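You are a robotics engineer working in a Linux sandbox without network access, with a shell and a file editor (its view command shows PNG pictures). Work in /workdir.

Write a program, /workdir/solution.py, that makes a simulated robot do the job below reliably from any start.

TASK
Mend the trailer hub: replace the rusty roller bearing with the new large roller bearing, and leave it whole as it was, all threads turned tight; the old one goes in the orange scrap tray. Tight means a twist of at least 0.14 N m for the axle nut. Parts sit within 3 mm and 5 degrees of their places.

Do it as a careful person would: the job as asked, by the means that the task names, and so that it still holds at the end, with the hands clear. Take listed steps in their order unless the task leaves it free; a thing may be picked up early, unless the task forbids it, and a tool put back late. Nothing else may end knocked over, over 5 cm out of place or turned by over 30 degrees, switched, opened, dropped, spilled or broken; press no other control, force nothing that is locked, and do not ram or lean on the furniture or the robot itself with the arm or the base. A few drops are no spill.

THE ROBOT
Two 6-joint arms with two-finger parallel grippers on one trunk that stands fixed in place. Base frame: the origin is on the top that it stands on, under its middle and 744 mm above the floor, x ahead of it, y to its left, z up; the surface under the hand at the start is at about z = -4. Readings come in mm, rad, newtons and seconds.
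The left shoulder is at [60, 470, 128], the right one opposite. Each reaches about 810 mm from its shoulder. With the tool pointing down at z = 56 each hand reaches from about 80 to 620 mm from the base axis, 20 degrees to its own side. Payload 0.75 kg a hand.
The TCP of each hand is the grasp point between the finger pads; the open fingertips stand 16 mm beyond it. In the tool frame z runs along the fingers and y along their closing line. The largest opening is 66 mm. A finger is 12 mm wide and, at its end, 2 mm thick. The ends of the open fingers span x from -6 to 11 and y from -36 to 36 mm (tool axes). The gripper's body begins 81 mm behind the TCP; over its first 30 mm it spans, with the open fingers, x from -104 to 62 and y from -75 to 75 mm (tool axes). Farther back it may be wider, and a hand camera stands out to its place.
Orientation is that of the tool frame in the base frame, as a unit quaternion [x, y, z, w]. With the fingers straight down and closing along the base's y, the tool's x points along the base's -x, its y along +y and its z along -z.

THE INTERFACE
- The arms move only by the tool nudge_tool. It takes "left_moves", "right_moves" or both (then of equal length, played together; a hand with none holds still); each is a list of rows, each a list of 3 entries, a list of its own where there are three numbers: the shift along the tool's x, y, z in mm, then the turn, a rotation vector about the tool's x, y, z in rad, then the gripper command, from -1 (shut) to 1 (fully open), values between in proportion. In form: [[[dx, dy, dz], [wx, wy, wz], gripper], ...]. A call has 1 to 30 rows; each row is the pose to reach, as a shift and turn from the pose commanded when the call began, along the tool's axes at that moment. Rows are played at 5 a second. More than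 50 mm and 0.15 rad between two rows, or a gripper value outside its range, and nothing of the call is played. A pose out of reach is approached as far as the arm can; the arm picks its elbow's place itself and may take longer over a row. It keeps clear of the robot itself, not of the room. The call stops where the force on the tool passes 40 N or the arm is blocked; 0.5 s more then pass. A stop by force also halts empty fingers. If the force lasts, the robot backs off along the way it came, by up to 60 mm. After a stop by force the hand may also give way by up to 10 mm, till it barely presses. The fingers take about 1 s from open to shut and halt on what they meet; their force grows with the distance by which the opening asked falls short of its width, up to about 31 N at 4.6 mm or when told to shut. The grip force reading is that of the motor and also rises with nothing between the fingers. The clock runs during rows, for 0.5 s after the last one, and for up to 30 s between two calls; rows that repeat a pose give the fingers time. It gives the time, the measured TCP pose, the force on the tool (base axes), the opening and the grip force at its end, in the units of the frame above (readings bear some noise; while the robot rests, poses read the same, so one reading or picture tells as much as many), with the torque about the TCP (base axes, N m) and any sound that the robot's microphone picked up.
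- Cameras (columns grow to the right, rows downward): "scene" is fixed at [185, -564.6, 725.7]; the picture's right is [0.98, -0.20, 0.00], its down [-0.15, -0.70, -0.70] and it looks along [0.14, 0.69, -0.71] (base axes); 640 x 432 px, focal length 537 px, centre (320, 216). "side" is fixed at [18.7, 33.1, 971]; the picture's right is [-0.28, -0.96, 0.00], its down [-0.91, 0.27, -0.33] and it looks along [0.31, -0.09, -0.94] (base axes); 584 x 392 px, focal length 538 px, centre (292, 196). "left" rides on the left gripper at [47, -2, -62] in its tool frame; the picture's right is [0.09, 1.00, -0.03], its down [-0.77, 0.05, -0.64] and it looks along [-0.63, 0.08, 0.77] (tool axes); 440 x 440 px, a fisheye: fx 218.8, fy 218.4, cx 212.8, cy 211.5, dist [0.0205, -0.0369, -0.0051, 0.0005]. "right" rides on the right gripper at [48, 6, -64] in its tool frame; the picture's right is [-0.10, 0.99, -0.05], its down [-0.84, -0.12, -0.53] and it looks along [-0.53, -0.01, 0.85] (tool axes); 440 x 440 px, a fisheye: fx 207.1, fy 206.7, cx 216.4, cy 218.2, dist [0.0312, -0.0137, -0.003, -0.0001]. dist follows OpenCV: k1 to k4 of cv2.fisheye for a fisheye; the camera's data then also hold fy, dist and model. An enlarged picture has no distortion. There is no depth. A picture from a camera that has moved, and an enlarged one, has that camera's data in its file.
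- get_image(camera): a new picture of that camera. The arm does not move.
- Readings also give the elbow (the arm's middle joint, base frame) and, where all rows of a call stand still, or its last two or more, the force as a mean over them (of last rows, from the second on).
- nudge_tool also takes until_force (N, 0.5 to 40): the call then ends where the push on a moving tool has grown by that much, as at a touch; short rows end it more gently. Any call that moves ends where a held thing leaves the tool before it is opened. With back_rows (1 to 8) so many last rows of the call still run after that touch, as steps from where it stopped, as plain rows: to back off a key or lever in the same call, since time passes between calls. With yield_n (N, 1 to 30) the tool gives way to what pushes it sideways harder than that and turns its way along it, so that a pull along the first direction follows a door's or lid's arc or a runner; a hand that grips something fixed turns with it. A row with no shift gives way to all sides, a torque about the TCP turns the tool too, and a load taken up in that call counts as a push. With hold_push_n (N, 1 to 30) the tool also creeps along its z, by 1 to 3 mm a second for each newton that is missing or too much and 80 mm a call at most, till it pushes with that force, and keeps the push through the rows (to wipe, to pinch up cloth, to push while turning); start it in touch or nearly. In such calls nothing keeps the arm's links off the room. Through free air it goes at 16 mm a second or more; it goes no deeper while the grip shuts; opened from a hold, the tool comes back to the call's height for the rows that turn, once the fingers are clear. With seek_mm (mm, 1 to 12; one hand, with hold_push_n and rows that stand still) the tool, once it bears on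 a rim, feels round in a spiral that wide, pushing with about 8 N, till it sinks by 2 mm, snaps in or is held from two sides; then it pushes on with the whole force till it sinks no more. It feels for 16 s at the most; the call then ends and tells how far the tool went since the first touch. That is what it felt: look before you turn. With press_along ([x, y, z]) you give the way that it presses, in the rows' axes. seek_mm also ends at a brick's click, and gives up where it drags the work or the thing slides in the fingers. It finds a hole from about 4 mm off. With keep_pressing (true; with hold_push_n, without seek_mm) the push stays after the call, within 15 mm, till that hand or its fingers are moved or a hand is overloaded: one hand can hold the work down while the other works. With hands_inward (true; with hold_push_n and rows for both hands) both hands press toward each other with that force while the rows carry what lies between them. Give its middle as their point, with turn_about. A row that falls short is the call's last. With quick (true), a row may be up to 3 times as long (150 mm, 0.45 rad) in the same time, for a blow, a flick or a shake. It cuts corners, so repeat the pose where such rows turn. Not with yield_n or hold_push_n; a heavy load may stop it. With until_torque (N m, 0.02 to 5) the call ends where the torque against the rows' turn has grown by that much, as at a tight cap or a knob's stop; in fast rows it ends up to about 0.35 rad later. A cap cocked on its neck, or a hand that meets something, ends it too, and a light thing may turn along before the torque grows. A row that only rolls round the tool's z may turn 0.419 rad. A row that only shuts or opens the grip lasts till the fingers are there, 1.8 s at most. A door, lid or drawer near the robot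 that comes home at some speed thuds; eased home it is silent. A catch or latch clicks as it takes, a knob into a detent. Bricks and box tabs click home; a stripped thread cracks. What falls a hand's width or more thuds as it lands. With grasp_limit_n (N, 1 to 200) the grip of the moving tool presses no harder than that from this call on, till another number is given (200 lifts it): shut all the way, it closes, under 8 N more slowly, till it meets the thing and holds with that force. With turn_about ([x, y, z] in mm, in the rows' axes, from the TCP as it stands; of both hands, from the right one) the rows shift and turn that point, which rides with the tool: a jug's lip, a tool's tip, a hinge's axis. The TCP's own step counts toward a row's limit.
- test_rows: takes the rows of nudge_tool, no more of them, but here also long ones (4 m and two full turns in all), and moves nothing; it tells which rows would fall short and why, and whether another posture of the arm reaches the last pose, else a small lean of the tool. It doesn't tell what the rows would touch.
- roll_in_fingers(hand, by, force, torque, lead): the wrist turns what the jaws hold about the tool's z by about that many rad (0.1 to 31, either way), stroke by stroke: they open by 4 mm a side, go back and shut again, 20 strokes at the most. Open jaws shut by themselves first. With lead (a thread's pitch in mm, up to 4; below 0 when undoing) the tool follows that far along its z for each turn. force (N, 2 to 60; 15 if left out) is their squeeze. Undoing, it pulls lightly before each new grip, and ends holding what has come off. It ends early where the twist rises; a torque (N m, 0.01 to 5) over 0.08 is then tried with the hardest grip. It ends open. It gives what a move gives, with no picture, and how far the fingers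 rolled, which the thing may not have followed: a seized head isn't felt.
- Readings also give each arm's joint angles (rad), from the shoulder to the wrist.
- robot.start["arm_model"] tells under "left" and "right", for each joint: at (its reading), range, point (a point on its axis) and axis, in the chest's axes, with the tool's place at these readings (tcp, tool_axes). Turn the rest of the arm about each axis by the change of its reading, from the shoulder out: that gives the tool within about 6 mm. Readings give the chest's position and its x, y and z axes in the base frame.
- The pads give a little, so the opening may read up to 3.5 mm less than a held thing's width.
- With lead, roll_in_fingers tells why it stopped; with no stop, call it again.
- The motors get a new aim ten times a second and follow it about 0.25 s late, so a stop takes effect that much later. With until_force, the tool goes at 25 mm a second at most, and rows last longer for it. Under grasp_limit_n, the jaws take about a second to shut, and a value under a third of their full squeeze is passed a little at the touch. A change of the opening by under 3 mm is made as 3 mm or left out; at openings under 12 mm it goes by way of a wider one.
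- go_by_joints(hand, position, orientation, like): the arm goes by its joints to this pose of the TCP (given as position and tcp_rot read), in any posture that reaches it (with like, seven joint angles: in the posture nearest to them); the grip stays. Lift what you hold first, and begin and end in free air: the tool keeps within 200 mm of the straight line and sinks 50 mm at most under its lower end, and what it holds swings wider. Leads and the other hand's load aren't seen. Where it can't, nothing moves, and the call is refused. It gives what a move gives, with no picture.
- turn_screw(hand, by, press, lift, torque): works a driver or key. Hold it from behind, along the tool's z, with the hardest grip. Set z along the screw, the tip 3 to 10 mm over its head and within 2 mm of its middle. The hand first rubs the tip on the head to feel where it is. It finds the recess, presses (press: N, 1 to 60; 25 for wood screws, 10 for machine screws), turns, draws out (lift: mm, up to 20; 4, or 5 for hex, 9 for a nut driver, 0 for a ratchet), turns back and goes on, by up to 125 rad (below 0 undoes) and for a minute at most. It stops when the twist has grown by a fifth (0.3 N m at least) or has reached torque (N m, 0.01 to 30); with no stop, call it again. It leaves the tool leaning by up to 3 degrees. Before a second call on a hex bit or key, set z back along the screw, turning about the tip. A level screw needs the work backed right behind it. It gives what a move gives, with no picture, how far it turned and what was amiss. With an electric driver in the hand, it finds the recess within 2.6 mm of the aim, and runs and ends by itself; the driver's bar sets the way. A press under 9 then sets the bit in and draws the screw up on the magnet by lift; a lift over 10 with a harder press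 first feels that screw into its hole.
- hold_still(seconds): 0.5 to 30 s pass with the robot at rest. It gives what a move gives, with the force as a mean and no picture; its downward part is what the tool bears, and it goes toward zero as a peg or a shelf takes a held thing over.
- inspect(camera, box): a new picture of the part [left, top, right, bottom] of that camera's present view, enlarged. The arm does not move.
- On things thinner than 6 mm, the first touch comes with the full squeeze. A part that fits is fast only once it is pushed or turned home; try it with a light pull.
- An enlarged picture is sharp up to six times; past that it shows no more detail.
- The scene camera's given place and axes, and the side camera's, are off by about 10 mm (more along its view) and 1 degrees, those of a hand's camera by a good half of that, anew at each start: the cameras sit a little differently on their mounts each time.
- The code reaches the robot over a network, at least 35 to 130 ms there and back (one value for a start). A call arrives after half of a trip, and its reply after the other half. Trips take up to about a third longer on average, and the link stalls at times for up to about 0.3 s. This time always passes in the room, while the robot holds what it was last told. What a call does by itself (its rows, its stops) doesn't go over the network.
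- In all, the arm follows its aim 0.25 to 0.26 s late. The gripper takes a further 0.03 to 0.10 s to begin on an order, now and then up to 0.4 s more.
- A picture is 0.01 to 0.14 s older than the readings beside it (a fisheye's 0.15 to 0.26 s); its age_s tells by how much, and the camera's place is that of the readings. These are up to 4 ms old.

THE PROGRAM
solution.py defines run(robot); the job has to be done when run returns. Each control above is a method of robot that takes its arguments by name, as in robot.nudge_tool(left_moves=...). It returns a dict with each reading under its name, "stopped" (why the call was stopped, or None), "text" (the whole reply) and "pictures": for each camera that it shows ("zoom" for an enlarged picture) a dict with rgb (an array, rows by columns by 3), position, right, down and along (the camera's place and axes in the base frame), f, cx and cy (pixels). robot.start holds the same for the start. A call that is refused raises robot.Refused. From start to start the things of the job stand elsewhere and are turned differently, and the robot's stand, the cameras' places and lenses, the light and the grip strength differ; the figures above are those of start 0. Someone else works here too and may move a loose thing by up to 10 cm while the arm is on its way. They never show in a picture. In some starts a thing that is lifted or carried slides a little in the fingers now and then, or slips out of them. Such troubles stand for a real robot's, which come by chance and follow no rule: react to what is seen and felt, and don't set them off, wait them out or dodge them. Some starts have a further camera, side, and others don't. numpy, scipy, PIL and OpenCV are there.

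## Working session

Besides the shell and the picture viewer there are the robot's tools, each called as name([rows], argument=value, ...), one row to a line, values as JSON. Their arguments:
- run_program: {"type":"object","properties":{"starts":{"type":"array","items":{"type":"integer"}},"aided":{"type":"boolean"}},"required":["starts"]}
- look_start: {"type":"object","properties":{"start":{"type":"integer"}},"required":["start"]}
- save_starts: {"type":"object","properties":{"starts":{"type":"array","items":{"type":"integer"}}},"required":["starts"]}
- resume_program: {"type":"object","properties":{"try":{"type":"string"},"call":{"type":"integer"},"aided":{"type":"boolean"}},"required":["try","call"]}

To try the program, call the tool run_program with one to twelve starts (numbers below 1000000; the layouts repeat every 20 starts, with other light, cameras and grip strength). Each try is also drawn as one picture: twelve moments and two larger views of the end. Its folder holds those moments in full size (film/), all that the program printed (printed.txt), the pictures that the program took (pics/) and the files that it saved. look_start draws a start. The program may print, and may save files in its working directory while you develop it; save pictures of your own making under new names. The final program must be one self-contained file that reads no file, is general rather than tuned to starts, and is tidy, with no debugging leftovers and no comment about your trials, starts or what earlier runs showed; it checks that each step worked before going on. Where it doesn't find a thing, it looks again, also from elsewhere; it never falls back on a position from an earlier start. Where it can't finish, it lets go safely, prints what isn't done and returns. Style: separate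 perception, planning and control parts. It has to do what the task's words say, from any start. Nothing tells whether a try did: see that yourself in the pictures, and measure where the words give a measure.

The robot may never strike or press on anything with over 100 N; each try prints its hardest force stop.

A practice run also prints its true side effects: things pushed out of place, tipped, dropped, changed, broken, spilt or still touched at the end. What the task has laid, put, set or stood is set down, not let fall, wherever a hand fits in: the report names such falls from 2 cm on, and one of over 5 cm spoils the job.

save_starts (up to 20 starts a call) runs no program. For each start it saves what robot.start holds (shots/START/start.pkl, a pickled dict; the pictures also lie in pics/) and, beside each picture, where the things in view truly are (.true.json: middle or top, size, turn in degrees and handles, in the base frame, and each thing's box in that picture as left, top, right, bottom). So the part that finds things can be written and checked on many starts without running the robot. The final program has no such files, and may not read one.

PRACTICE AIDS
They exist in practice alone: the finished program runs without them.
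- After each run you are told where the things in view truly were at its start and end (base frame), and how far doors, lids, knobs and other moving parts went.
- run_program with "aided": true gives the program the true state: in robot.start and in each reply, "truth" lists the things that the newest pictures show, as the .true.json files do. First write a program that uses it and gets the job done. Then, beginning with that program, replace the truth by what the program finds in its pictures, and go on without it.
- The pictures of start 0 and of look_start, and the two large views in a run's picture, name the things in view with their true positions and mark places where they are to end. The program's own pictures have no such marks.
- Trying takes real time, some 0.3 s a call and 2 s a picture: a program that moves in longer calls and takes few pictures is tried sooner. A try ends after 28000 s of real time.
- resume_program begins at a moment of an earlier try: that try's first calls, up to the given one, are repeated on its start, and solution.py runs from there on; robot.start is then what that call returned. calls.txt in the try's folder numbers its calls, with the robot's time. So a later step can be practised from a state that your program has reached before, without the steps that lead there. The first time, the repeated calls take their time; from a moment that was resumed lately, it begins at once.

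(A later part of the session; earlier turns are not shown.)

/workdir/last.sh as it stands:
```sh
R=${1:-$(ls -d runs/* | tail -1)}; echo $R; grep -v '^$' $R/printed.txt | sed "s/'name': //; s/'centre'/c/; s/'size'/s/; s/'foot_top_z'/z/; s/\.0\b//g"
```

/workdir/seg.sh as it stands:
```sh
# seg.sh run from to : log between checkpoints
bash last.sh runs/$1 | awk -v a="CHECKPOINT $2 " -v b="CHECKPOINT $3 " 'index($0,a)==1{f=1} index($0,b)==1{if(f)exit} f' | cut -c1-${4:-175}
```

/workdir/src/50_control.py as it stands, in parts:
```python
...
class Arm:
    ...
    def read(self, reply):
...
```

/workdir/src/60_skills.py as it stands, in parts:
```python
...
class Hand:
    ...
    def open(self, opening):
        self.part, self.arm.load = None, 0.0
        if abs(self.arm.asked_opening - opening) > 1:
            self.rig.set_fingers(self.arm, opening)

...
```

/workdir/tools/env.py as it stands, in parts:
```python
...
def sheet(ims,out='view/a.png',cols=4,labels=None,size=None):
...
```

```bash
cd /workdir && bash seg.sh 057_start20 76 153 | grep -v lag
```

```text
CHECKPOINT 76 take_off dust cap
  [77] 140 r nu23 tip=[346.4  -7.2 172.6] ax=[0.8 1.5] y=-0.00 F=[ 0 -1 -2] Tz=0.05 w=66 
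   SEE#5 dust cap c=[347.9  -5.3] z=93.6 h=0 t=1.2 d=[ 0.   0.1 -0.1] sup=0.87 paint=1.00  0.8s
  [80] 144 r nu3 tip=[348.4  -5.3 146.6] ax=[ 0.2 -0. ] y=0.00 F=[2 3 3] Tz=-0.03 w=66 
  [81] 144 r nu1 tip=[347.5  -4.9 134.5] ax=[-0.3 -0.4] y=-0.00 F=[ 8 12  4] Tz=-0.02 w=66 
   SEE#6 dust cap c=[347.7  -5.4] z=93.6 h=0 t=1 d=[-0.1 -0.  -0.1] sup=0.87 paint=0.99  1.2s
  [84] 148 r nu5 tip=[347.1  -5.1 119.7] ax=[-0.3 -0.2] y=0.00 F=[ 7 11  3] Tz=0.01 w=66 
  [85] 149 r nu5 tip=[347.9  -4.8 103.7] ax=[-0.1 -0.3] y=-0.00 F=[ 6 10  3] Tz=0.01 w=66 
     trim 4 miss [ 0.  -0.1  0.8]
  [90] 154 r nu2 tip=[348.   -5.8 106.2] ax=[0.1 0. ] y=-0.01 F=[-2 -5 -4] Tz=-0.02 w=49 
  [91] 155 r nu2 tip=[348.   -5.8 106.2] ax=[0. 0.] y=-0.01 F=[-4 -5 -6] Tz=0.02 w=49 
  [92] 156 r nu2 tip=[348.2  -5.7 106.5] ax=[-0.  0.] y=-0.01 F=[ -5  -8 -14] Tz=-0.04 w=49 
  [93] 157 r nu2 tip=[348.3  -5.7 109.4] ax=[-0.1  0.1] y=-0.01 F=[-10 -15 -28] Tz=-0.15 w=49 
  [94] 158 r nu2 tip=[349.   -4.9 113.2] ax=[0.2 0.3] y=-0.01 F=[ -8 -12 -22] Tz=-0.01 w=48.1 
  [95] hold heard pop
   TRUTH cap [348,-7] z[97,132] y-78 t1
   SEE#7 dust cap c=[348.7  -5.1] z=94.3 h=-0 t=0.3 d=[-0.4 -0.3 -6.7] sup=0.81 paint=1.00  0.4s
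     grasp change [ 0.5 -0.   7.1] [ 0.6 -0.4 -0. ]
  [97] 160 r nu2 tip=[349.7  -3.5 119. ] ax=[0.5 1. ] y=-0.01 F=[1 0 0] Tz=0 w=47.9 
  [98] 162 r nu2 tip=[348.5  -4.9 119. ] ax=[0.2 0.7] y=-0.01 F=[-5 -7 -3] Tz=0 w=65.9 
  [99] 163 r nu5 tip=[348.8  -4.5 149.8] ax=[0.2 0.9] y=-0.01 F=[ -7 -10  -4] Tz=0.01 w=65.9 
  [100] 165 r nu6 tip=[350.1  -3.2 167.7] ax=[1.5 2.5] y=0.00 F=[ 0 -1  0] Tz=0.01 w=65.9 
   TRUTH cap [348,-7] z[98,132] y-78 t0
   SEE#8 dust cap c=[348.   -4.9] z=94.9 h=-0 t=0.8 d=[ 0.2  0.5 -4.5] sup=0.86 paint=1.00  0.3s
  [103] 168 r nu3 tip=[347.   -6.6 146. ] ax=[-0.4 -0.7] y=-0.01 F=[2 2 3] Tz=0.01 w=65.9 
  [104] 169 r nu1 tip=[347.9  -4.6 138. ] ax=[-0.  -0.2] y=-0.00 F=[ 7 10  4] Tz=0.01 w=65.9 
   SEE#9 dust cap c=[348.   -5.1] z=95 h=-0 t=0.9 d=[0.2 0.3 0.1] sup=0.85 paint=0.99  0.3s
  [107] 172 r nu5 tip=[348.3  -5.6 122.6] ax=[0.1 0.2] y=0.00 F=[ 7 12  2] Tz=-0.02 w=65.9 
  [108] 174 r nu5 tip=[347.9  -6.2 106.4] ax=[0.1 0.2] y=0.00 F=[ 7 10  2] Tz=0.01 w=65.9 
     trim 10 miss [ 0.2 -0.3 -1.6]
  [119] 183 r nu2 tip=[348.3  -5.7 105. ] ax=[0.2 0.3] y=-0.00 F=[ 0 -1  1] Tz=-0.03 w=47.9 
  [120] 188 r nu22 tip=[348.5  -5.4 106.2] ax=[-0.1 -0. ] y=2.62 F=[ 6 11  1] Tz=0.01 w=47.9 
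  [121] 189 r nu2 tip=[349.4  -3.6 109.4] ax=[0.1 0.5] y=2.62 F=[-1 -2 -3] Tz=0 w=47.9 
  [122] 190 r nu2 tip=[350.4  -2.5 111.3] ax=[0.4 0.9] y=2.62 F=[-1  0 -2] Tz=-0.02 w=47.9 
   TRUTH cap [349,-4] z[103,140] y72 t2
   SEE#10 dust cap c=[349.7  -3.4] z=100.8 h=150 t=1.7 d=[-0.3 -0.6 -0.1] sup=0.83 paint=1.00  0.2s
     grasp change [-0.1  0.3 -0. ] [-0.1 -0.1  0. ]
  [125] 192 r nu2 tip=[350.3  -2.5 114.4] ax=[0.4 0.9] y=2.62 F=[-4 -9 -5] Tz=0.01 w=47.9 
  [126] 193 r nu2 tip=[350.2  -2.6 117.5] ax=[0.4 0.9] y=2.62 F=[-1 -4 -3] Tz=-0.02 w=47.9 
   TRUTH cap [349,-4] z[110,146] y72 t2
   SEE#11 dust cap c=[349.9  -3.3] z=106.9 h=150 t=1.8 d=[-0.1 -0.2 -0.2] sup=0.83 paint=1.00  0.2s
     grasp change [-0. -0.  0.] [-0.   0.1  0. ]
  [129] 197 r nu7 tip=[349.   -4.5 148.5] ax=[-0.7  0.3] y=2.62 F=[-6 -9 -4] Tz=-0.03 w=47.9 
  [130] 203 r nu26 tip=[ 367.1 -155.6  135.5] ax=[1.2 0. ] y=-0.30 F=[5 5 1] Tz=0.01 w=47.9 
  [131] 205 r nu7 tip=[ 367.  -156.1   47.1] ax=[1.3 0.3] y=-0.30 F=[-2 -3 -1] Tz=0.02 w=0 {'stopped': 'the held thing left the tool'}
  [133] 208 r nu2 tip=[ 367.  -156.1   47.1] ax=[1.3 0.3] y=-0.30 F=[-2 -2 -1] Tz=0.04 w=65.6 
Mishap: the dust cap slipped out of the fingers.
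CHECKPOINT 133 find dust cap
  [134] 210 r nu5 tip=[ 329.2 -162.4   90.5] ax=[0.9 1. ] y=-0.65 F=[ 5  4 -1] Tz=0.03 w=65.6 
  [135] 211 r go0 tip=[ 329.  -162.4   90.5] ax=[0.9 1. ] y=-0.65 F=[-1 -1 -1] Tz=0.04 w=65.6 
  [136] 212 r nu1 tip=[ 328.  -163.5   84.3] ax=[0.2 0.1] y=-0.65 F=[-4 -4 -1] Tz=-0.02 w=65.6 
   TRUTH cap [449,-255] z[-4,30] y180 t180
  [139] 216 r nu11 tip=[ 362.  -193.2   82.6] ax=[0.3 0.3] y=0.65 F=[-2 -1  0] Tz=-0.04 w=65.6 
   SEE#12 dust cap c=[ 366.1 -156.5] z=-7.6 h=-30 t=0.1 d=[-1.1 -0.9  0.1] sup=0.01 paint=0.00 UNSURE 1.9s
  [142] 220 r nu5 tip=[ 357.8 -210.9  144.8] ax=[-0.2 -0.1] y=0.68 F=[-1  0 -4] Tz=-0.02 w=65.6 
  [145] 225 r nu11 tip=[ 312.3 -167.   146.8] ax=[-0.1 -0.1] y=-0.67 F=[ 1  2 -3] Tz=0.04 w=65.6 
  [148] 228 r nu7 tip=[ 407.2 -247.6   83.8] ax=[0.1 0.2] y=-0.65 F=[-4 -2  0] Tz=0.01 w=65.6 
  [151] 232 r nu11 tip=[ 430.2 -287.3   82.9] ax=[-0.  -0.1] y=0.65 F=[-1  0  1] Tz=0 w=65.6 
   SEE#13 dust cap c=[ 448.8 -252.5] z=-2.5 h=-33 t=0.4 d=[ 1.6 -1.   5.3] sup=0.80 paint=0.98  1.7s
```

```bash
cd /workdir && bash seg.sh 057_start67 641 714 | grep -v lag; echo ======; bash seg.sh 057_start65 440 468 | grep -v lag
```

```text
CHECKPOINT 641 put_on dust cap
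  [642] 1118 r nu7 tip=[ 339.9 -160.    69.4] ax=[ 2.9 21.8] y=0.61 F=[ 4  4 -1] Tz=0.04 w=65.5 
   SEE#67 dust cap c=[ 339.2 -160.2] z=-3.4 h=-7 t=0.2 d=[-0.5 -0.1  0.2] sup=0.84 paint=0.94  0.3s
  [645] 1120 r nu3 tip=[ 339.4 -161.1   49.3] ax=[ 3.  22.3] y=0.61 F=[0 1 2] Tz=0.05 w=65.5 
  [646] 1121 r nu1 tip=[ 340.2 -161.2   40.7] ax=[ 3.2 22.3] y=0.61 F=[0 0 1] Tz=0.04 w=65.5 
   SEE#68 dust cap c=[ 339.4 -160.1] z=-3.5 h=-7 t=0.2 d=[ 0.2  0.1 -0.1] sup=0.82 paint=0.94  0.4s
  [649] 1124 r nu2 tip=[ 339.8 -160.7   39.7] ax=[ 3.2 22.3] y=0.60 F=[0 0 2] Tz=0.1 w=65.5 
  [650] 1125 r nu5 tip=[ 339.9 -159.9   23.9] ax=[ 3.2 22.2] y=0.60 F=[1 0 2] Tz=0.06 w=65.5 
  [651] 1127 r nu5 tip=[ 339.  -159.6    7.6] ax=[ 2.9 22. ] y=0.61 F=[ 0 -1  3] Tz=0.01 w=65.5 
     trim 10 miss [0.5 1.3 1.1]
  [662] 1136 r nu2 tip=[ 340.9 -158.7    8.5] ax=[ 3.  22.3] y=0.60 F=[-2 -3  2] Tz=-0.02 w=47.3 
  [663] 1139 r nu10 tip=[ 338.1 -157.6   48.8] ax=[ 2.4 22.4] y=0.60 F=[ 0  0 -4] Tz=-0.06 w=47.3 
  [664] 1141 r nu7 tip=[ 337.3 -157.8  144.1] ax=[ 2.1 22.4] y=0.60 F=[ 0  0 -4] Tz=-0.05 w=47.3 
  [665] 1143 r nu7 tip=[326.9 -63.5 146.8] ax=[12.1 19.4] y=0.01 F=[-3 -4 -2] Tz=0 w=47.3 
   TRUTH cap [330,-69] z[136,170] y-120 t1
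   SEE#69 dust cap c=[325.5 -64. ] z=134.9 h=-32 t=0.6 d=[-0.6  0.9  0.3] sup=0.82 paint=0.97  0.2s
     grasp change [ 0.5  0.5 -0.1] [-0.   0.7  0.1]
  [668] 1146 r nu4 tip=[325.9 -61.9 141.8] ax=[12.3 19.7] y=-0.00 F=[0 0 2] Tz=-0.01 w=47.3 
  [669] 1147 r nu5 tip=[325.1 -61.3 123.4] ax=[12.2 19.4] y=-0.00 F=[ 0 -1  1] Tz=0.02 w=47.3 
     trim 3 miss [ 0.4  0.4 -2. ]
  [673] 1151 r nu4 tip=[326.5 -61.3 112.3] ax=[12.5 19.8] y=0.00 F=[0 1 2] Tz=0.03 w=47.3 
  [674] 1153 r nu6 tip=[326.5 -61.4 105.9] ax=[12.8 19.7] y=-0.00 F=[-3 -4 12] Tz=0.02 w=47.3 
  [675] 1154 r nu2 tip=[325.5 -62.5 105.8] ax=[12.6 19.5] y=0.00 F=[ 8 12  9] Tz=-0.03 w=47.3 
  [677] 1157 r nu2 tip=[324.3 -64.2 105. ] ax=[12.4 19. ] y=-0.01 F=[12 18 13] Tz=-0.1 w=47.3 
  [679] 1160 r nu2 tip=[319.6 -70.  100.5] ax=[11.2 17.5] y=-0.02 F=[13 19 16] Tz=-0.13 w=46.2 {'heard': 'snap'}
  [681] 1163 r nu2 tip=[312.3 -83.9  89.6] ax=[ 9.8 14.6] y=-0.00 F=[ -7 -14   9] Tz=0.18 w=29.1 {'stopped': 'the held thing left the tool'}
  [683] 1166 r nu2 tip=[310.  -81.2  92.2] ax=[ 9.7 15.4] y=-0.01 F=[-2 -4 -1] Tz=-0.06 w=64.7 
Mishap: the dust cap slipped out of the fingers.
CHECKPOINT 683 find dust cap
  [684] 1167 r nu2 tip=[310.  -81.2  92.2] ax=[ 9.7 15.4] y=-0.01 F=[-3 -3  0] Tz=-0.07 w=64.7 
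  [685] 1168 r nu3 tip=[313.8 -77.9 128.8] ax=[10.8 16.5] y=-0.01 F=[ 0  0 -3] Tz=-0.01 w=64.7 
  [686] 1169 r go0 tip=[314.3 -78.3 128.9] ax=[11.  16.4] y=-0.01 F=[ 0 -1 -1] Tz=-0.01 w=64.7 
  [687] 1170 r nu1 tip=[309.4 -82.7 119.9] ax=[ 9.7 15.3] y=-0.01 F=[0 0 2] Tz=0.03 w=64.7 
  [688] 1172 r nu8 tip=[ 271.9 -106.9  118.2] ax=[ 0.3 -0.2] y=-0.65 F=[-2 -4 -1] Tz=0.03 w=64.7 
  [689] 1173 r nu4 tip=[ 271.6 -107.9   84.1] ax=[-0.  -0.4] y=-0.66 F=[-1  0  3] Tz=-0.04 w=64.7 
   TRUTH large [329,-68] z[35,51] y46 t0 | hub [330,-67] z[39,92] y-77 t0 | small [329,-68] z[86,103] y-76 t0 | washer [329,-68] z[103,107] y-76 t0 | cap [329,-68] z[94,127] y
  [692] 1177 r nu11 tip=[ 308.6 -132.5   82.5] ax=[ 0.1 -0.2] y=0.64 F=[ 3  4 -2] Tz=-0.02 w=64.7 
   SEE#70 dust cap c=[324.2 -93.7] z=-23.9 h=-41 t=37.7 d=[15.6 -0.7 -7.2] sup=0.51 paint=0.00 UNSURE 1.7s
  [695] 1182 r nu5 tip=[324.5 -95.6 152.7] ax=[ 0.1 -0.3] y=0.64 F=[-4 -5 -2] Tz=-0.02 w=64.7 
  [698] 1186 r nu11 tip=[295.3 -75.2 150.7] ax=[-0.1 -0.2] y=-0.64 F=[ 3  2 -1] Tz=0.03 w=64.7 
   SEE#71 dust cap c=[324.3 -63. ] z=92.6 h=-32 t=0.9 d=[-0.3  0.1 -9.2] sup=0.79 paint=0.94  2.5s
CHECKPOINT 700 put_on dust cap
  [701] 1191 r nu5 tip=[291.6 -62.4 143.4] ax=[ 0.1 -0. ] y=-1.06 F=[-2 -4  1] Tz=0.01 w=64.7 
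  [704] 1195 r nu10 tip=[307.5 -89.4 142.8] ax=[-0.1 -0.1] y=0.00 F=[4 6 1] Tz=0 w=64.7 
  [707] 1199 r nu10 tip=[338.9 -94.2 144.2] ax=[ 0.1 -0.3] y=1.05 F=[-3 -5 -2] Tz=-0.04 w=64.7 
   SEE#72 dust cap c=[324.4 -63.1] z=92.6 h=-31 t=0.8 d=[-0.2 -0.1  0. ] sup=0.82 paint=0.95  1.1s
CHECKPOINT 709 check_tray rusty bearing
  [710] 1206 r nu25 tip=[ 250.5 -369.3  234.5] ax=[-0.1 -0.1] y=-0.08 F=[4 3 2] Tz=0 w=64.7 
  [711] 1211 l nu19 tip=[299.  139.5 146.8] ax=[-0.2 -0.4] y=-0.00 F=[-4  6 -2] Tz=-0.01 w=65.5 
   tray [293.9 141.5  -1.3] [ 95.7 114.9] 22.380134582519535
   SEE#73 rusty bearing c=[292.9 140.7] z=-1.6 h=-160 t=0.6 d=[ 0.3 -0.3 -0. ] sup=0.82 paint=1.00  0.2s
DONE
======
CHECKPOINT 440 put_on axle nut
  [441] 723 r nu17 tip=[ 243.5 -192.9   47.1] ax=[-0.1 -0.3] y=-0.00 F=[3 6 0] Tz=-0.08 w=65.8 
   SEE#47 axle nut c=[ 244.5 -194.2] z=-1.8 h=177 t=0.1 d=[ 0.1 -0.2  0.5] sup=0.90 paint=0.86  0.5s
  [444] 726 r nu3 tip=[ 244.1 -194.8   18.6] ax=[0. 0.] y=0.00 F=[0 1 3] Tz=-0.03 w=65.8 
   SEE#48 axle nut c=[ 244.2 -194.1] z=-1.9 h=177 t=0.1 d=[-0.2  0.  -0.1] sup=0.90 paint=0.89  0.4s
  [447] 729 r nu2 tip=[ 243.8 -195.2   18. ] ax=[-0.  0.] y=0.01 F=[1 0 3] Tz=0 w=40.7 
  [448] 730 r nu5 tip=[ 243.3 -195.1   -0.3] ax=[-0.1 -0.1] y=0.01 F=[2 1 1] Tz=0.01 w=40.7 
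     trim 3 miss [-0.1 -0.2 -0.6]
  [452] 734 r nu2 tip=[ 245.2 -194.7    0.3] ax=[-0.2 -0.2] y=0.01 F=[-2 -3  0] Tz=-0.01 w=22.4 
  [453] 737 r nu10 tip=[ 244.5 -193.9   41.5] ax=[-0.2 -0.2] y=0.01 F=[ 0 -1 -4] Tz=0.04 w=22.4 
  [454] 739 r nu8 tip=[ 244.7 -194.   147.4] ax=[-0.2 -0.2] y=0.01 F=[-1  0 -4] Tz=0.04 w=22.4 
  [455] 745 r nu24 tip=[341.9 -10.9 145.7] ax=[0.  0.3] y=2.62 F=[-5 -9 -3] Tz=-0.03 w=22.4 
  [456] 746 r nu1 tip=[342.  -11.9 139.4] ax=[-0.1 -0.1] y=2.62 F=[ 7 11  3] Tz=0 w=22.4 
   TRUTH nut [340,-11] z[138,150] y-151 t0
   SEE#49 axle nut c=[341.9 -12.1] z=137 h=-31 t=0.4 d=[-0.1 -0.3 -0.2] sup=0.89 paint=0.97  0.3s
     grasp change [-0.2  0.7  0.6] [-0.1  0.1 -0.3]
  [459] 748 r nu1 tip=[341.7 -10.1 137.9] ax=[0.4 0.3] y=2.62 F=[ 6 11  2] Tz=-0.02 w=22.4 
     trim 3 miss [0.2 0.  1.2]
  [463] 753 r nu8 tip=[343.5  -9.9 126.4] ax=[0.5 0.4] y=2.62 F=[1 2 0] Tz=-0.01 w=22.5 {'stopped': 'the force on the tool passed its limit at 40 N (the readings are from '}
Mishap: the right hand was stopped: stopped in row 8 (right hand): the force on the tool passed its limit at 40 N (the readings are from after the stop); the commanded pose is
CHECKPOINT 464 free_hand axle nut
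  [465] 755 r nu2 tip=[342.7 -10.4 127.6] ax=[0.3 0.3] y=2.62 F=[-1 -2 -3] Tz=0 w=22.5 
  [466] 756 r nu2 tip=[343.3 -10.6 127.7] ax=[0.4 0.2] y=2.62 F=[ 2  3 -1] Tz=0 w=40.6 
  [467] 758 r nu5 tip=[343.4 -11.3 160.2] ax=[1.  0.9] y=2.62 F=[-6 -8 -4] Tz=0.02 w=40.6 
  [468] 759 r nu2 tip=[343.8 -10.8 160.2] ax=[1.1 1.1] y=2.62 F=[2 3 2] Tz=-0.01 w=65.7 
```

```bash
cd /workdir && ls runs/057_start20 | grep -v state_ | head -20; ls runs/057_start20/film; cat tools/env.py; cat tools/pics.py; cat tools/fits.py; ls tools
```

```text
calls.txt
film
film.png
fits.pkl
log.pkl
pics
printed.txt
solution.py
views.pkl
00_0s.png
01_49s.png
02_89s.png
03_165s.png
04_242s.png
05_389s.png
06_542s.png
07_786s.png
08_920s.png
09_1140s.png
10_1331s.png
11_1603s.png
import os
os.environ['OMP_NUM_THREADS']=os.environ['OPENBLAS_NUM_THREADS']='1'
import glob,time
for _f in sorted(glob.glob('src/*.py'))+['devhooks.py']: exec(compile(open(_f).read(),_f,'exec'))
def load(f): return loads(open(f,'rb').read())
def sheet(ims,out='view/a.png',cols=4,labels=None,size=None):
    ims=[np.ascontiguousarray(i).copy() for i in ims]
    if size: ims=[cv2.resize(i,None,fx=size/max(i.shape[:2]),fy=size/max(i.shape[:2]),interpolation=cv2.INTER_AREA) for i in ims]
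    h=max(i.shape[0] for i in ims);w=max(i.shape[1] for i in ims);cols=min(cols,len(ims));M=np.zeros((h*-(-len(ims)//cols),w*cols,3),np.uint8)
    for k,i in enumerate(ims):
        if labels is not None:
            cv2.putText(i,str(labels[k]),(3,14),0,0.45,(0,0,0),3);cv2.putText(i,str(labels[k]),(3,14),0,0.45,(255,255,0),1)
        M[k//cols*h:,k%cols*w:][:i.shape[0],:i.shape[1]]=i
    cv2.imwrite(out,M[...,::-1])
def overlay(v,bodies,others=(),col=(0,255,0),im=None):
    im=v.rgb.copy() if im is None else im
    for b in bodies:
        p,n=visible_edges(v,b,list(bodies)+list(others))
        for u in v.project(b.place(p)): cv2.circle(im,tuple(np.round(u*16).astype(int)),12,col,-1,cv2.LINE_AA,4)
    return im
import sys;sys.path.insert(0,'tools')
from env import *
R=sys.argv[1];fs=[f for n in sys.argv[2].split(',') for f in glob.glob(f'runs/{R}/pics/{int(n):03d}_*.png')]
sheet([cv2.imread(f)[...,::-1] for f in fs],cols=int(sys.argv[3]),labels=[os.path.basename(f) for f in fs],size=int(sys.argv[4]))
# fits.py [run] sel cols size : overlays of fits
exec(open('tools/env.py').read())
a=sys.argv[1:]
R=a.pop(0) if a and a[0].startswith('runs') else sorted(glob.glob('runs/*'))[-1]
V=load(R+'/views.pkl');F=load(R+'/fits.pkl');print(len(F))
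sel=eval('np.r_['+a[0]+']') if a and a[0]!='all' else range(len(F))
ims=[];L=[]
for k in sel:
    if k<len(F):
        for j in F[k][0]: ims.append(overlay(V[j],F[k][1]));L.append(f'#{k} v{j} {F[k][2]:.2f}')
sheet(ims,cols=int(a[1]) if len(a)>1 else 4,size=int(a[2]) if len(a)>2 else 340,labels=L)
act.py
cal0.py
capz.py
col.py
dims.py
env.py
fing.py
fits.py
hub0.py
kin.py
kin0.py
lead0.py
ls_truth.py
map.py
mont.py
pics.py
plot.py
section.py
sfm.py
sfm0.py
sfm1.py
sfm2.py
show.py
trace.py
vis.py
```

```bash
cd /workdir && grep -h -B3 "slipped out" runs/05[0-57]*/printed.txt | grep "left the tool" | cut -c1-120 | head -20; grep -l "slipped out" runs/0*/printed.txt | while read f; do echo $f $(grep "slipped out" $f | sed 's/Mishap: the //; s/ slipped.*//' | tr '\n' ','); done | grep -v 056_
```

```text
  [283] 538 r nu7 tip=[ 411.1 -125.2   27.3] ax=[-0.7 -0.3] y=-0.01 F=[3 3 1] Tz=0.02 w=0.0 {'stopped': 'the held thing 
  [279] 520 l nu19 tip=[334.6  21.1  66.9] ax=[-0.2 -0.1] y=-0.00 F=[-1  2 -1] Tz=-0.06 w=18.5 {'stopped': 'the held thi
  [131] 205 r nu7 tip=[ 367.  -156.1   47.1] ax=[1.3 0.3] y=-0.30 F=[-2 -3 -1] Tz=0.02 w=0.0 {'stopped': 'the held thing
  [319] 569 r nu20 tip=[349.1  -3.6  80.3] ax=[2.5 3.8] y=-0.00 F=[1 3 0] Tz=-0.05 w=19.2 {'stopped': 'the held thing le
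  [320] 591 r nu10 tip=[215.3  29.4 145.9] ax=[ 0.  -0.6] y=0.00 F=[1 3 1] Tz=-0.01 w=0.0 {'stopped': 'the held thing le
  [272] 516 r nu19 tip=[325.6 -62.7  54.7] ax=[-0.2 -0.4] y=-0.01 F=[-1  0 -1] Tz=0.05 w=18.5 {'stopped': 'the held thin
  [681] 1163 r nu2 tip=[312.3 -83.9  89.6] ax=[ 9.8 14.6] y=-0.00 F=[ -7 -14   9] Tz=0.18 w=29.1 {'stopped': 'the held t
runs/047_start2/printed.txt rusty bearing,
runs/047_start5/printed.txt hub,
runs/054_start6/printed.txt new bearing,
runs/055_start29/printed.txt rusty bearing,
runs/057_start20/printed.txt dust cap,rusty bearing,
runs/057_start62/printed.txt rusty bearing,
runs/057_start67/printed.txt rusty bearing,dust cap,
```

```bash
cd /workdir && bash seg.sh 057_start20 292 427 | grep -v lag | cut -c1-150 | head -75; echo =====;  bash seg.sh 057_start67 249 284 | grep -v lag | cut -c1-150 | tail -18
```

```text
CHECKPOINT 292 take_off rusty bearing
  [293] 529 r nu1 tip=[168.6 -32.5  81.5] ax=[ 4.7 28.3] y=0.08 F=[-1  1 -3] Tz=0.02 w=66 
  [294] 534 r nu20 tip=[ 248.  -369.2  233.6] ax=[-0.6  0. ] y=-0.08 F=[-4 -1 -4] Tz=0.01 w=66 
  [295] 537 l nu15 tip=[380.2 251.9 143.7] ax=[-0.4  0.2] y=-0.00 F=[-4  4 -1] Tz=-0.01 w=66 
   tray [367.  260.4  -3.6] [100.3 113.5] 16.699243545532227
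  [298] 542 l nu15 tip=[252.6 368.6 232.5] ax=[-0.4  0.5] y=0.09 F=[ 3 -2  1] Tz=-0.04 w=66 
  [299] 549 r nu30 tip=[344.9 -11.7  88.9] ax=[2.  3.6] y=-0.00 F=[-5 -7 -3] Tz=0.02 w=66 
  [300] 550 r nu1 tip=[347.2  -7.3  87.3] ax=[2.  3.8] y=-0.00 F=[-4 -8 -2] Tz=0.01 w=66 
   SEE#32 rusty bearing c=[347.2  -5. ] z=31.9 h=50 t=0.7 d=[-0.6  0.3  0.1] sup=0.87 paint=0.88  0.2s
  [303] 553 r nu3 tip=[345.9  -6.8  63.2] ax=[1.8 3.4] y=0.00 F=[1 0 2] Tz=-0.04 w=66 
  [304] 553 r nu1 tip=[345.9  -7.1  57.3] ax=[2.  3.5] y=0.00 F=[1 2 2] Tz=0.02 w=66 
   SEE#33 rusty bearing c=[347.2  -4.8] z=31.7 h=49 t=0.8 d=[-0.6  0.5 -0.1] sup=0.86 paint=0.89  0.2s
  [307] 556 r nu2 tip=[345.2  -6.5  55.6] ax=[1.8 3.5] y=-0.00 F=[-3 -4 -1] Tz=0.02 w=61 
  [308] 558 r nu5 tip=[346.   -5.3  38.8] ax=[1.9 3.6] y=0.00 F=[0 1 2] Tz=-0.02 w=61 
     trim 9 miss [-0.5  0.2 -0.2]
  [318] 566 r nu2 tip=[348.5  -3.7  39.2] ax=[2.4 4. ] y=0.00 F=[-1 -4  0] Tz=-0.02 w=43 
  [319] 569 r nu20 tip=[349.1  -3.6  80.3] ax=[2.5 3.8] y=-0.00 F=[1 3 0] Tz=-0.05 w=19.2 {'stopped': 'the held thing left the tool'}
  [321] 572 r nu2 tip=[349.1  -3.6  80.3] ax=[2.5 3.8] y=-0.00 F=[2 2 1] Tz=-0.03 w=60.8 
Mishap: the rusty bearing slipped out of the fingers.
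CHECKPOINT 321 find rusty bearing
  [322] 573 r nu2 tip=[349.1  -3.6  80.3] ax=[2.5 3.8] y=-0.00 F=[2 3 1] Tz=0.02 w=65.8 
  [323] 575 r nu7 tip=[318.4 -17.7  92.3] ax=[0.6 1.1] y=-0.63 F=[6 8 1] Tz=0.01 w=65.8 
  [324] 576 r go0 tip=[317.9 -18.4  91.5] ax=[0.5 1. ] y=-0.63 F=[1 0 0] Tz=-0.03 w=65.8 
  [325] 577 r nu1 tip=[317.2 -19.1  80.2] ax=[-0.2 -0.1] y=-0.63 F=[-3 -4  0] Tz=0 w=65.8 
   TRUTH rusty [347,-7] z[35,52] y-78 t0
  [328] 581 r nu11 tip=[348.2 -38.9  78.1] ax=[-0.4 -0.5] y=0.63 F=[4 6 0] Tz=-0.02 w=65.8 
   SEE#34 rusty bearing c=[347.1  -5.4] z=31.6 h=49 t=1 d=[-0.7 -0.  -0.1] sup=0.85 paint=0.83  1.6s
CHECKPOINT 330 take_off rusty bearing
  [331] 590 r nu29 tip=[ 250.3 -368.9  233.4] ax=[-0.4 -0.1] y=-0.08 F=[2 0 1] Tz=0 w=65.8 
  [332] 593 l nu13 tip=[369.5 256.5 141.6] ax=[-0.5 -0. ] y=0.00 F=[-4  2 -1] Tz=-0.03 w=66 
   tray [367.  260.7  -3.6] [100.6 113.3] 16.699243545532227
  [335] 598 l nu15 tip=[254.8 366.7 231.4] ax=[-0.7  0.4] y=0.09 F=[ 4 -2  3] Tz=-0.03 w=66 
  [336] 605 r nu30 tip=[345.1 -11.1  89.4] ax=[1.9 3.7] y=-0.01 F=[-5 -8 -2] Tz=0 w=65.8 
  [337] 606 r nu1 tip=[346.8  -6.   87. ] ax=[2.1 3.7] y=0.00 F=[-4 -9 -2] Tz=-0.02 w=65.8 
   SEE#35 rusty bearing c=[347.1  -5.3] z=32 h=49 t=0.5 d=[-0.7  0.1  0.2] sup=0.86 paint=0.85  0.5s
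  [340] 608 r nu3 tip=[345.9  -5.7  63.6] ax=[2.  3.7] y=0.00 F=[1 2 3] Tz=-0.04 w=65.8 
  [341] 609 r nu1 tip=[346.   -5.8  58.9] ax=[2.  3.7] y=0.01 F=[1 1 2] Tz=0 w=65.8 
   SEE#36 rusty bearing c=[346.8  -5.3] z=31.8 h=50 t=0.4 d=[-1.   0.1 -0.3] sup=0.84 paint=0.90  0.2s
  [344] 612 r nu2 tip=[346.   -6.2  58.1] ax=[2.1 3.6] y=-0.00 F=[1 1 3] Tz=0.02 w=60.8 
  [345] 614 r nu6 tip=[345.4  -6.   36.5] ax=[2.1 3.8] y=0.01 F=[1 2 3] Tz=-0.01 w=60.8 
     trim 7 miss [0.2 0.2 0.1]
  [353] 621 r nu2 tip=[347.2  -5.3  39.2] ax=[2.3 3.9] y=0.00 F=[2 1 3] Tz=0.03 w=42.7 
  [354] 625 r nu20 tip=[347.4  -4.4 143.4] ax=[2.2 3.9] y=0.00 F=[-5 -9 -4] Tz=-0.01 w=42.7 
  [355] 626 r nu1 tip=[347.7  -3.7 147.4] ax=[2.2 3.9] y=0.00 F=[-6 -9 -4] Tz=-0.05 w=42.7 
  [356] 629 r nu9 tip=[232.4  63.4 147.5] ax=[2.1 3.4] y=-0.29 F=[ -3 -11  -5] Tz=0.01 w=42.7 
  [357] 631 r nu8 tip=[231.   62.5  41.2] ax=[2.3 3.2] y=-0.30 F=[0 2 2] Tz=0.02 w=42.7 
   TRUTH rusty [231,61] z[36,53] y-81 t1
   SEE#37 rusty bearing c=[230.9  62.9] z=33.2 h=46 t=0.6 d=[ 0.   0.5 -0.5] sup=0.92 paint=0.97  0.2s
     grasp change [-0.3  0.2  0.3] [ 0.1 -0.8 -0. ]
  [360] 634 r nu3 tip=[232.9  62.3  37. ] ax=[1.7 3. ] y=-0.31 F=[-3 -8 -1] Tz=0.04 w=42.7 
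  [361] 635 r nu5 tip=[232.1  61.8  20.2] ax=[1.7 2.9] y=-0.30 F=[1 1 1] Tz=-0.01 w=42.7 
  [362] 637 r nu5 tip=[232.   61.9   4.4] ax=[1.7 2.9] y=-0.30 F=[0 2 1] Tz=-0.05 w=42.7 
  [363] 638 r nu4 tip=[232.1  62.6   0.7] ax=[1.8 3. ] y=-0.30 F=[0 1 6] Tz=-0.05 w=42.7 
  [364] 639 r nu2 tip=[232.2  62.6   0.7] ax=[1.8 3. ] y=-0.30 F=[1 0 4] Tz=-0.01 w=42.6 
  [365] 641 r nu2 tip=[232.1  63.    0.7] ax=[1.7 3.1] y=-0.30 F=[1 3 0] Tz=0.01 w=60.6 
  [366] 642 r nu5 tip=[232.   61.8  19.7] ax=[1.6 2.5] y=-0.30 F=[ 0  0 -4] Tz=-0.04 w=60.6 
  [367] 644 r nu2 tip=[232.6  64.   24.3] ax=[1.8 3.4] y=-0.30 F=[ 3 10 -1] Tz=0.02 w=65.6 
   TRUTH rusty [233,61] z[-4,12] y-81 t0
   SEE#38 rusty bearing c=[232.3  63. ] z=-7.9 h=41 t=0.6 d=[-0.2  0.5 -0.1] sup=0.89 paint=0.97  0.2s
  [370] 652 r nu30 tip=[ 246.1 -287.9  194.4] ax=[0.6 0.4] y=-0.27 F=[4 2 1] Tz=-0.01 w=65.6 
  [371] 653 r nu5 tip=[ 249.6 -369.8  233.1] ax=[0.  0.3] y=-0.08 F=[ 1  0 -4] Tz=-0.04 w=65.6 
  [372] 659 l nu23 tip=[235.1  61.6  48.5] ax=[-0.5 -0.2] y=-0.40 F=[-2  5  0] Tz=-0.01 w=66 
   TRUTH rusty [240,117] z[-4,12] y-81 t0
   SEE#39 rusty bearing c=[215.9  47.2] z=-7.7 h=41 t=0 d=[-16.5 -15.9  -0. ] sup=0.04 paint=0.00 UNSURE 0.2s
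Mishap: the rusty bearing is not where it was.
CHECKPOINT 374 find rusty bearing
  [375] 666 l nu25 tip=[251.8 368.3 231.6] ax=[-0.7  0.3] y=0.09 F=[ 0 -1 -2] Tz=0 w=66 
  [376] 672 r nu30 tip=[199.8  32.   83.9] ax=[0.  0.3] y=-0.64 F=[-2 -8 -2] Tz=0.02 w=65.6 
  [377] 673 r nu1 tip=[199.9  36.7  81.7] ax=[-0.1  0.2] y=-0.64 F=[-2 -9 -2] Tz=-0.01 w=65.6 
  [380] 677 r nu11 tip=[243.6  23.9  82.1] ax=[0.  0.1] y=0.63 F=[-1 -4  1] Tz=0.01 w=65.6 
   SEE#40 rusty bearing c=[233.4  77. ] z=-8 h=50 t=40.5 d=[ 1.2 14.  12.2] sup=0.06 paint=0.29 UNSURE 2.2s
  [383] 682 r nu5 tip=[247.6   9.8 145.2] ax=[ 0.  -0.1] y=0.66 F=[ 0 -1 -2] Tz=-0.03 w=65.6 
  [386] 686 r nu11 tip=[186.1  27.1 145.1] ax=[-0.4 -0.5] y=-0.66 F=[2 9 2] Tz=0.04 w=65.6 
  [389] 694 r nu29 tip=[ 250.2 -370.   234.3] ax=[-0.3 -0.3] y=-0.08 F=[2 2 1] Tz=0 w=65.6 
  [390] 698 l nu18 tip=[205.5 137.9  82. ] ax=[-0.4  0. ] y=0.65 F=[-2  4  0] Tz=0.01 w=66 
=====
  [260] 505 r nu1 tip=[323.3 -64.   59.1] ax=[-0.4 -0.2] y=-0.00 F=[0 0 2] Tz=-0.01 w=65.8 
   SEE#28 rusty bearing c=[324.4 -63.6] z=32.7 h=46 t=0.4 d=[-0.2 -0.5 -0.5] sup=0.83 paint=0.88  0.2s
  [263] 507 r nu2 tip=[323.2 -64.2  57.6] ax=[-0.5 -0.3] y=0.00 F=[-1 -3  2] Tz=-0.02 w=59.6 
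  [264] 509 r nu5 tip=[324.2 -62.8  39.9] ax=[-0.1  0.2] y=-0.00 F=[1 1 2] Tz=0.03 w=59.6 
     trim 6 miss [ 0.1 -0.1  0.1]
  [271] 515 r nu2 tip=[325.7 -63.3  42.2] ax=[-0.4 -0.3] y=-0.00 F=[-3 -5 -1] Tz=-0.02 w=41.2 
  [272] 516 r nu19 tip=[325.6 -62.7  54.7] ax=[-0.2 -0.4] y=-0.01 F=[-1  0 -1] Tz=0.05 w=18.5 {'stopped': 'the held thing left the tool'}
  [274] 519 r nu2 tip=[325.8 -62.8  54.7] ax=[-0.2 -0.4] y=-0.01 F=[1 1 1] Tz=-0.07 w=59.1 
Mishap: the rusty bearing slipped out of the fingers.
CHECKPOINT 274 find rusty bearing
  [275] 520 r nu2 tip=[325.9 -62.9  54.7] ax=[-0.1 -0.4] y=-0.01 F=[0 1 0] Tz=-0.02 w=66.1 
  [276] 521 r nu1 tip=[327.2 -60.4  75. ] ax=[0.6 0.6] y=-0.00 F=[ 1  0 -3] Tz=0.02 w=66.1 
  [277] 522 r go0 tip=[328.1 -59.9  75.9] ax=[0.8 0.8] y=-0.00 F=[2 4 1] Tz=-0.02 w=66.1 
  [278] 522 r nu1 tip=[326.3 -62.9  65.7] ax=[-0.2 -0.6] y=-0.01 F=[-1 -1  1] Tz=0.01 w=66.1 
  [279] 524 r nu7 tip=[293.  -75.2  81.6] ax=[-0.2 -0.2] y=-0.64 F=[5 6 0] Tz=0 w=66.1 
   TRUTH rusty [329,-67] z[35,51] y-78 t0
  [282] 528 r nu11 tip=[324.2 -96.6  81.2] ax=[-0.2 -0.3] y=0.64 F=[ 3  4 -2] Tz=-0.02 w=66.1 
   SEE#29 rusty bearing c=[324.5 -63.5] z=32.9 h=46 t=1.2 d=[-0.1 -0.4  0.5] sup=0.82 paint=0.77  1.8s
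```

```bash
cd /workdir && python3 tools/fits.py runs/057_start20 13,5 3 420; cp view/a.png view/b.png; grep -n "SEE#.*dust cap" runs/057_start61/printed.txt | tail -8 | cut -c1-140
```

```text
106
61:   SEE#9 dust cap c=[287.6 225.5] z=-3.8 h=54 t=0.2 d=[ 0.1  0.5 -0. ] sup=0.93 paint=0.93  0.1s
451:   SEE#55 dust cap c=[272.9 242.2] z=-3.8 h=54 t=0.3 d=[-14.6  16.7  -0. ] sup=0.07 paint=0.00 UNSURE 0.2s
456:   SEE#56 dust cap c=[272.7 210.3] z=-28.3 h=60 t=38.4 d=[-14.9 -15.2 -12.9] sup=0.07 paint=0.00 UNSURE 1.5s
461:   SEE#57 dust cap c=[239.4 160.7] z=-3.7 h=51 t=0.4 d=[-0.1 -0.8  0.2] sup=0.92 paint=0.94  1.5s
464:   SEE#58 dust cap c=[239.6 160.3] z=-3.7 h=51 t=0.4 d=[ 0.2 -0.6 -0. ] sup=0.90 paint=0.94  0.1s
467:   SEE#59 dust cap c=[239.7 160.4] z=-3.8 h=51 t=0.4 d=[ 0.1  0.  -0.1] sup=0.91 paint=0.93  0.3s
478:   SEE#60 dust cap c=[373.  105.7] z=134.6 h=84 t=0.3 d=[ 0.6  0.2 -0.6] sup=0.88 paint=0.95  0.2s
497:   SEE#61 dust cap c=[373.8 107.1] z=95.0 h=82 t=0.6 d=[-0.1  0.1  0.4] sup=0.90 paint=0.95  1.4s
```

View /workdir/view/b.png

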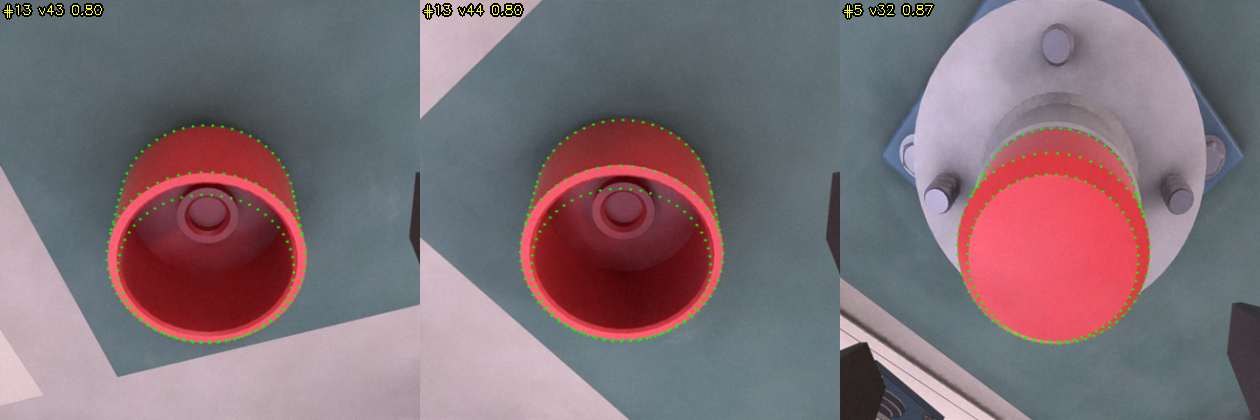

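```bash
cd /workdir && sed -n 1,125p src/20_views.py
```

```text
# =============================================================================
# Perception: cameras and self-calibration
# =============================================================================


class View:
    """One picture with its lens and its pose in the base frame."""

    def __init__(self, picture):
        self.rgb = np.ascontiguousarray(picture["rgb"], dtype=np.uint8)
        self.size = np.array(self.rgb.shape[1::-1])
        axes = np.column_stack([picture["right"], picture["down"], picture["along"]])
        self.pose = Pose(picture["position"], nearest_rotation(axes))
        self.focal = np.array([picture["f"], picture.get("fy", picture["f"])], float)
        self.centre = np.array([picture["cx"], picture["cy"]]) - 0.5
        self.dist = picture.get("dist") if picture.get("model") == "fisheye" else None
        self.gains = np.ones(3)  # what makes grey things look grey
        self.tool = None         # for a hand's camera: the pose of that hand ...
        self.opening = None      # ... and the opening of its fingers

    def _bend(self, angle):
        return 1 + sum(k * angle ** (2 * i + 2) for i, k in enumerate(self.dist))

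    def project(self, points):
        v = (np.asarray(points, float) - self.pose.p) @ self.pose.R
        if self.dist is None:
            return v[..., :2] / np.maximum(v[..., 2:], 1e-3) * self.focal + self.centre
        off = np.linalg.norm(v[..., :2], axis=-1, keepdims=True) + 1e-12
        angle = np.minimum(np.arctan2(off, v[..., 2:]), 1.35)
        return v[..., :2] / off * angle * self._bend(angle) * self.focal + self.centre

    def own_rays(self, pixels):
        """Directions of the pixels in the camera's own axes."""
        m = (np.asarray(pixels, float) - self.centre) / self.focal
        if self.dist is None:
            return unit(np.concatenate([m, np.ones_like(m[..., :1])], -1))
        bent = angle = np.linalg.norm(m, axis=-1, keepdims=True) + 1e-12
        for _ in range(8):
            angle = np.minimum(bent / self._bend(angle), 1.35)
        return np.concatenate([m / bent * np.sin(angle), np.cos(angle)], -1)

    def rays(self, pixels):
        return self.own_rays(pixels) @ self.pose.R.T

    def on_level(self, pixels, z):
        """Where the pixels' rays meet the level plane at height z."""
        rays = self.rays(pixels)
        return self.pose.p + rays * (z - self.pose.p[2]) / np.minimum(rays[..., 2:], -1e-3)

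    def pixels_per_mm(self, point):
        return self.focal[0] / np.linalg.norm(point - self.pose.p)

    def shows(self, points, margin=3):
        """Which points lie in the picture."""
        pixels = self.project(points)
        inside = np.all((pixels >= margin) & (pixels < self.size - margin), axis=-1)
        ahead = unit(np.asarray(points, float) - self.pose.p) @ self.pose.axis > 0.3
        if self.dist is not None:
            inside &= np.linalg.norm(pixels - self.centre, axis=-1) < 0.96 * self.focal[0] - margin
        return inside & ahead

    def box_around(self, points, pose):
        """The box that holds the points as seen from a pose; None if enlarging it gains nothing."""
        pixels = self.project((self.pose @ pose.inverse()).apply(points))
        low = np.clip(np.floor(pixels.min(0)), 0, self.size - 24)
        high = np.clip(np.ceil(pixels.max(0)), low + 24, self.size)
        return [int(v) for v in np.r_[low, high]] if max(high - low) < 1.35 * self.focal[0] else None


def sample(image, pixels):
    """Bilinear samples of an image at pixels of any shape (..., 2)."""
    flat = np.asarray(pixels, np.float32).reshape(-1, 2)
    rows = len(flat) // 1024 + 1
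    grid = np.zeros((rows * 1024, 2), np.float32)
    grid[:len(flat)] = np.clip(flat, -1, 4000)
    values = cv2.remap(image, grid.reshape(rows, 1024, 2), None, cv2.INTER_LINEAR,
                       borderMode=cv2.BORDER_REPLICATE)
    return values.reshape((-1,) + image.shape[2:])[:len(flat)].reshape(
        np.shape(pixels)[:-1] + image.shape[2:])


def white_balance(views):
    """The colour gains under which the nearly grey pixels of these pictures are grey."""
    pixels = np.vstack([view.rgb[::4, ::4].reshape(-1, 3) for view in views]).astype(float)
    tints = np.log(pixels[(pixels.min(1) > 70) & (pixels.max(1) < 245)])
    tints -= tints.mean(1, keepdims=True)
    cast = np.zeros(3)
    for reach in (0.14, 0.12, 0.1, 0.1, 0.1):
        cast = np.vstack([cast, tints[np.linalg.norm(tints - cast, axis=1) < reach]]).mean(0)
    return np.exp(-cast)


# Hue and its tolerance in degrees, and the saturation from which on the hue counts.
PAINTS = {"red": (-3, 17, 0.25), "orange": (25, 12, 0.35), "brass": (52, 19, 0.18),
          "rust": (20, 16, 0.2), "mat": (162, 45, 0.1)}


@functools.lru_cache(maxsize=8)
def paint_map(view, paint):
    """For each pixel, how well it has the paint (0 to 1)."""
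    colours = cv2.GaussianBlur((view.rgb * view.gains / 255).astype(np.float32), (0, 0), 1.0)
    hue, saturation, value = cv2.split(cv2.cvtColor(colours, cv2.COLOR_RGB2HSV))
    wanted, tolerance, least = PAINTS[paint]
    return (np.exp(-(wrapped(hue - wanted, 360) / tolerance) ** 4)
            * np.clip((saturation - least) / 0.08, 0, 1) * np.clip(value / 0.06 - 1, 0, 1))


def find_features(view):
    """SIFT features of a fisheye picture, found in an angle-true projection of it."""
    size, focal = 760, 330.0

    def directions(pixels):
        m = (pixels - size / 2) / focal
        off = np.linalg.norm(m, axis=-1, keepdims=True) + 1e-9
        angle = 2 * np.arctan(off / 2)
        return np.concatenate([m / off * np.sin(angle), np.cos(angle)], -1)

    far = view.pose.apply(1000 * directions(np.dstack(np.meshgrid(*[np.arange(size)] * 2))))
    grey = cv2.remap(cv2.cvtColor(view.rgb, cv2.COLOR_RGB2GRAY),
                     view.project(far).astype(np.float32), None, cv2.INTER_CUBIC)
    usable = view.shows(far, 6) & ~behind_fingers(view, far, 8.0)
    sift = cv2.SIFT_create(nfeatures=1200, contrastThreshold=0.012)
    points, descriptors = sift.detectAndCompute(grey, usable.astype(np.uint8))
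    if descriptors is None:
        return np.zeros((0, 3)), np.zeros((0, 128), np.float32)
```

```bash
cd /workdir && cat > /tmp/m.py <<'E'
exec(open('tools/env.py').read())
fs=[f for s in (20,61,63,67,68,69) for f in glob.glob(f'runs/057_start{s}/film/06_*.png')]
print(fs, cv2.imread(fs[0]).shape)
sheet([cv2.imread(f)[...,::-1] for f in fs],cols=3,labels=[f[5:17] for f in fs],size=520)
E
python3 /tmp/m.py
```

```text
['runs/057_start20/film/06_542s.png', 'runs/057_start61/film/06_325s.png', 'runs/057_start63/film/06_369s.png', 'runs/057_start67/film/06_431s.png', 'runs/057_start68/film/06_388s.png', 'runs/057_start69/film/06_393s.png'] (400, 640, 3)
```

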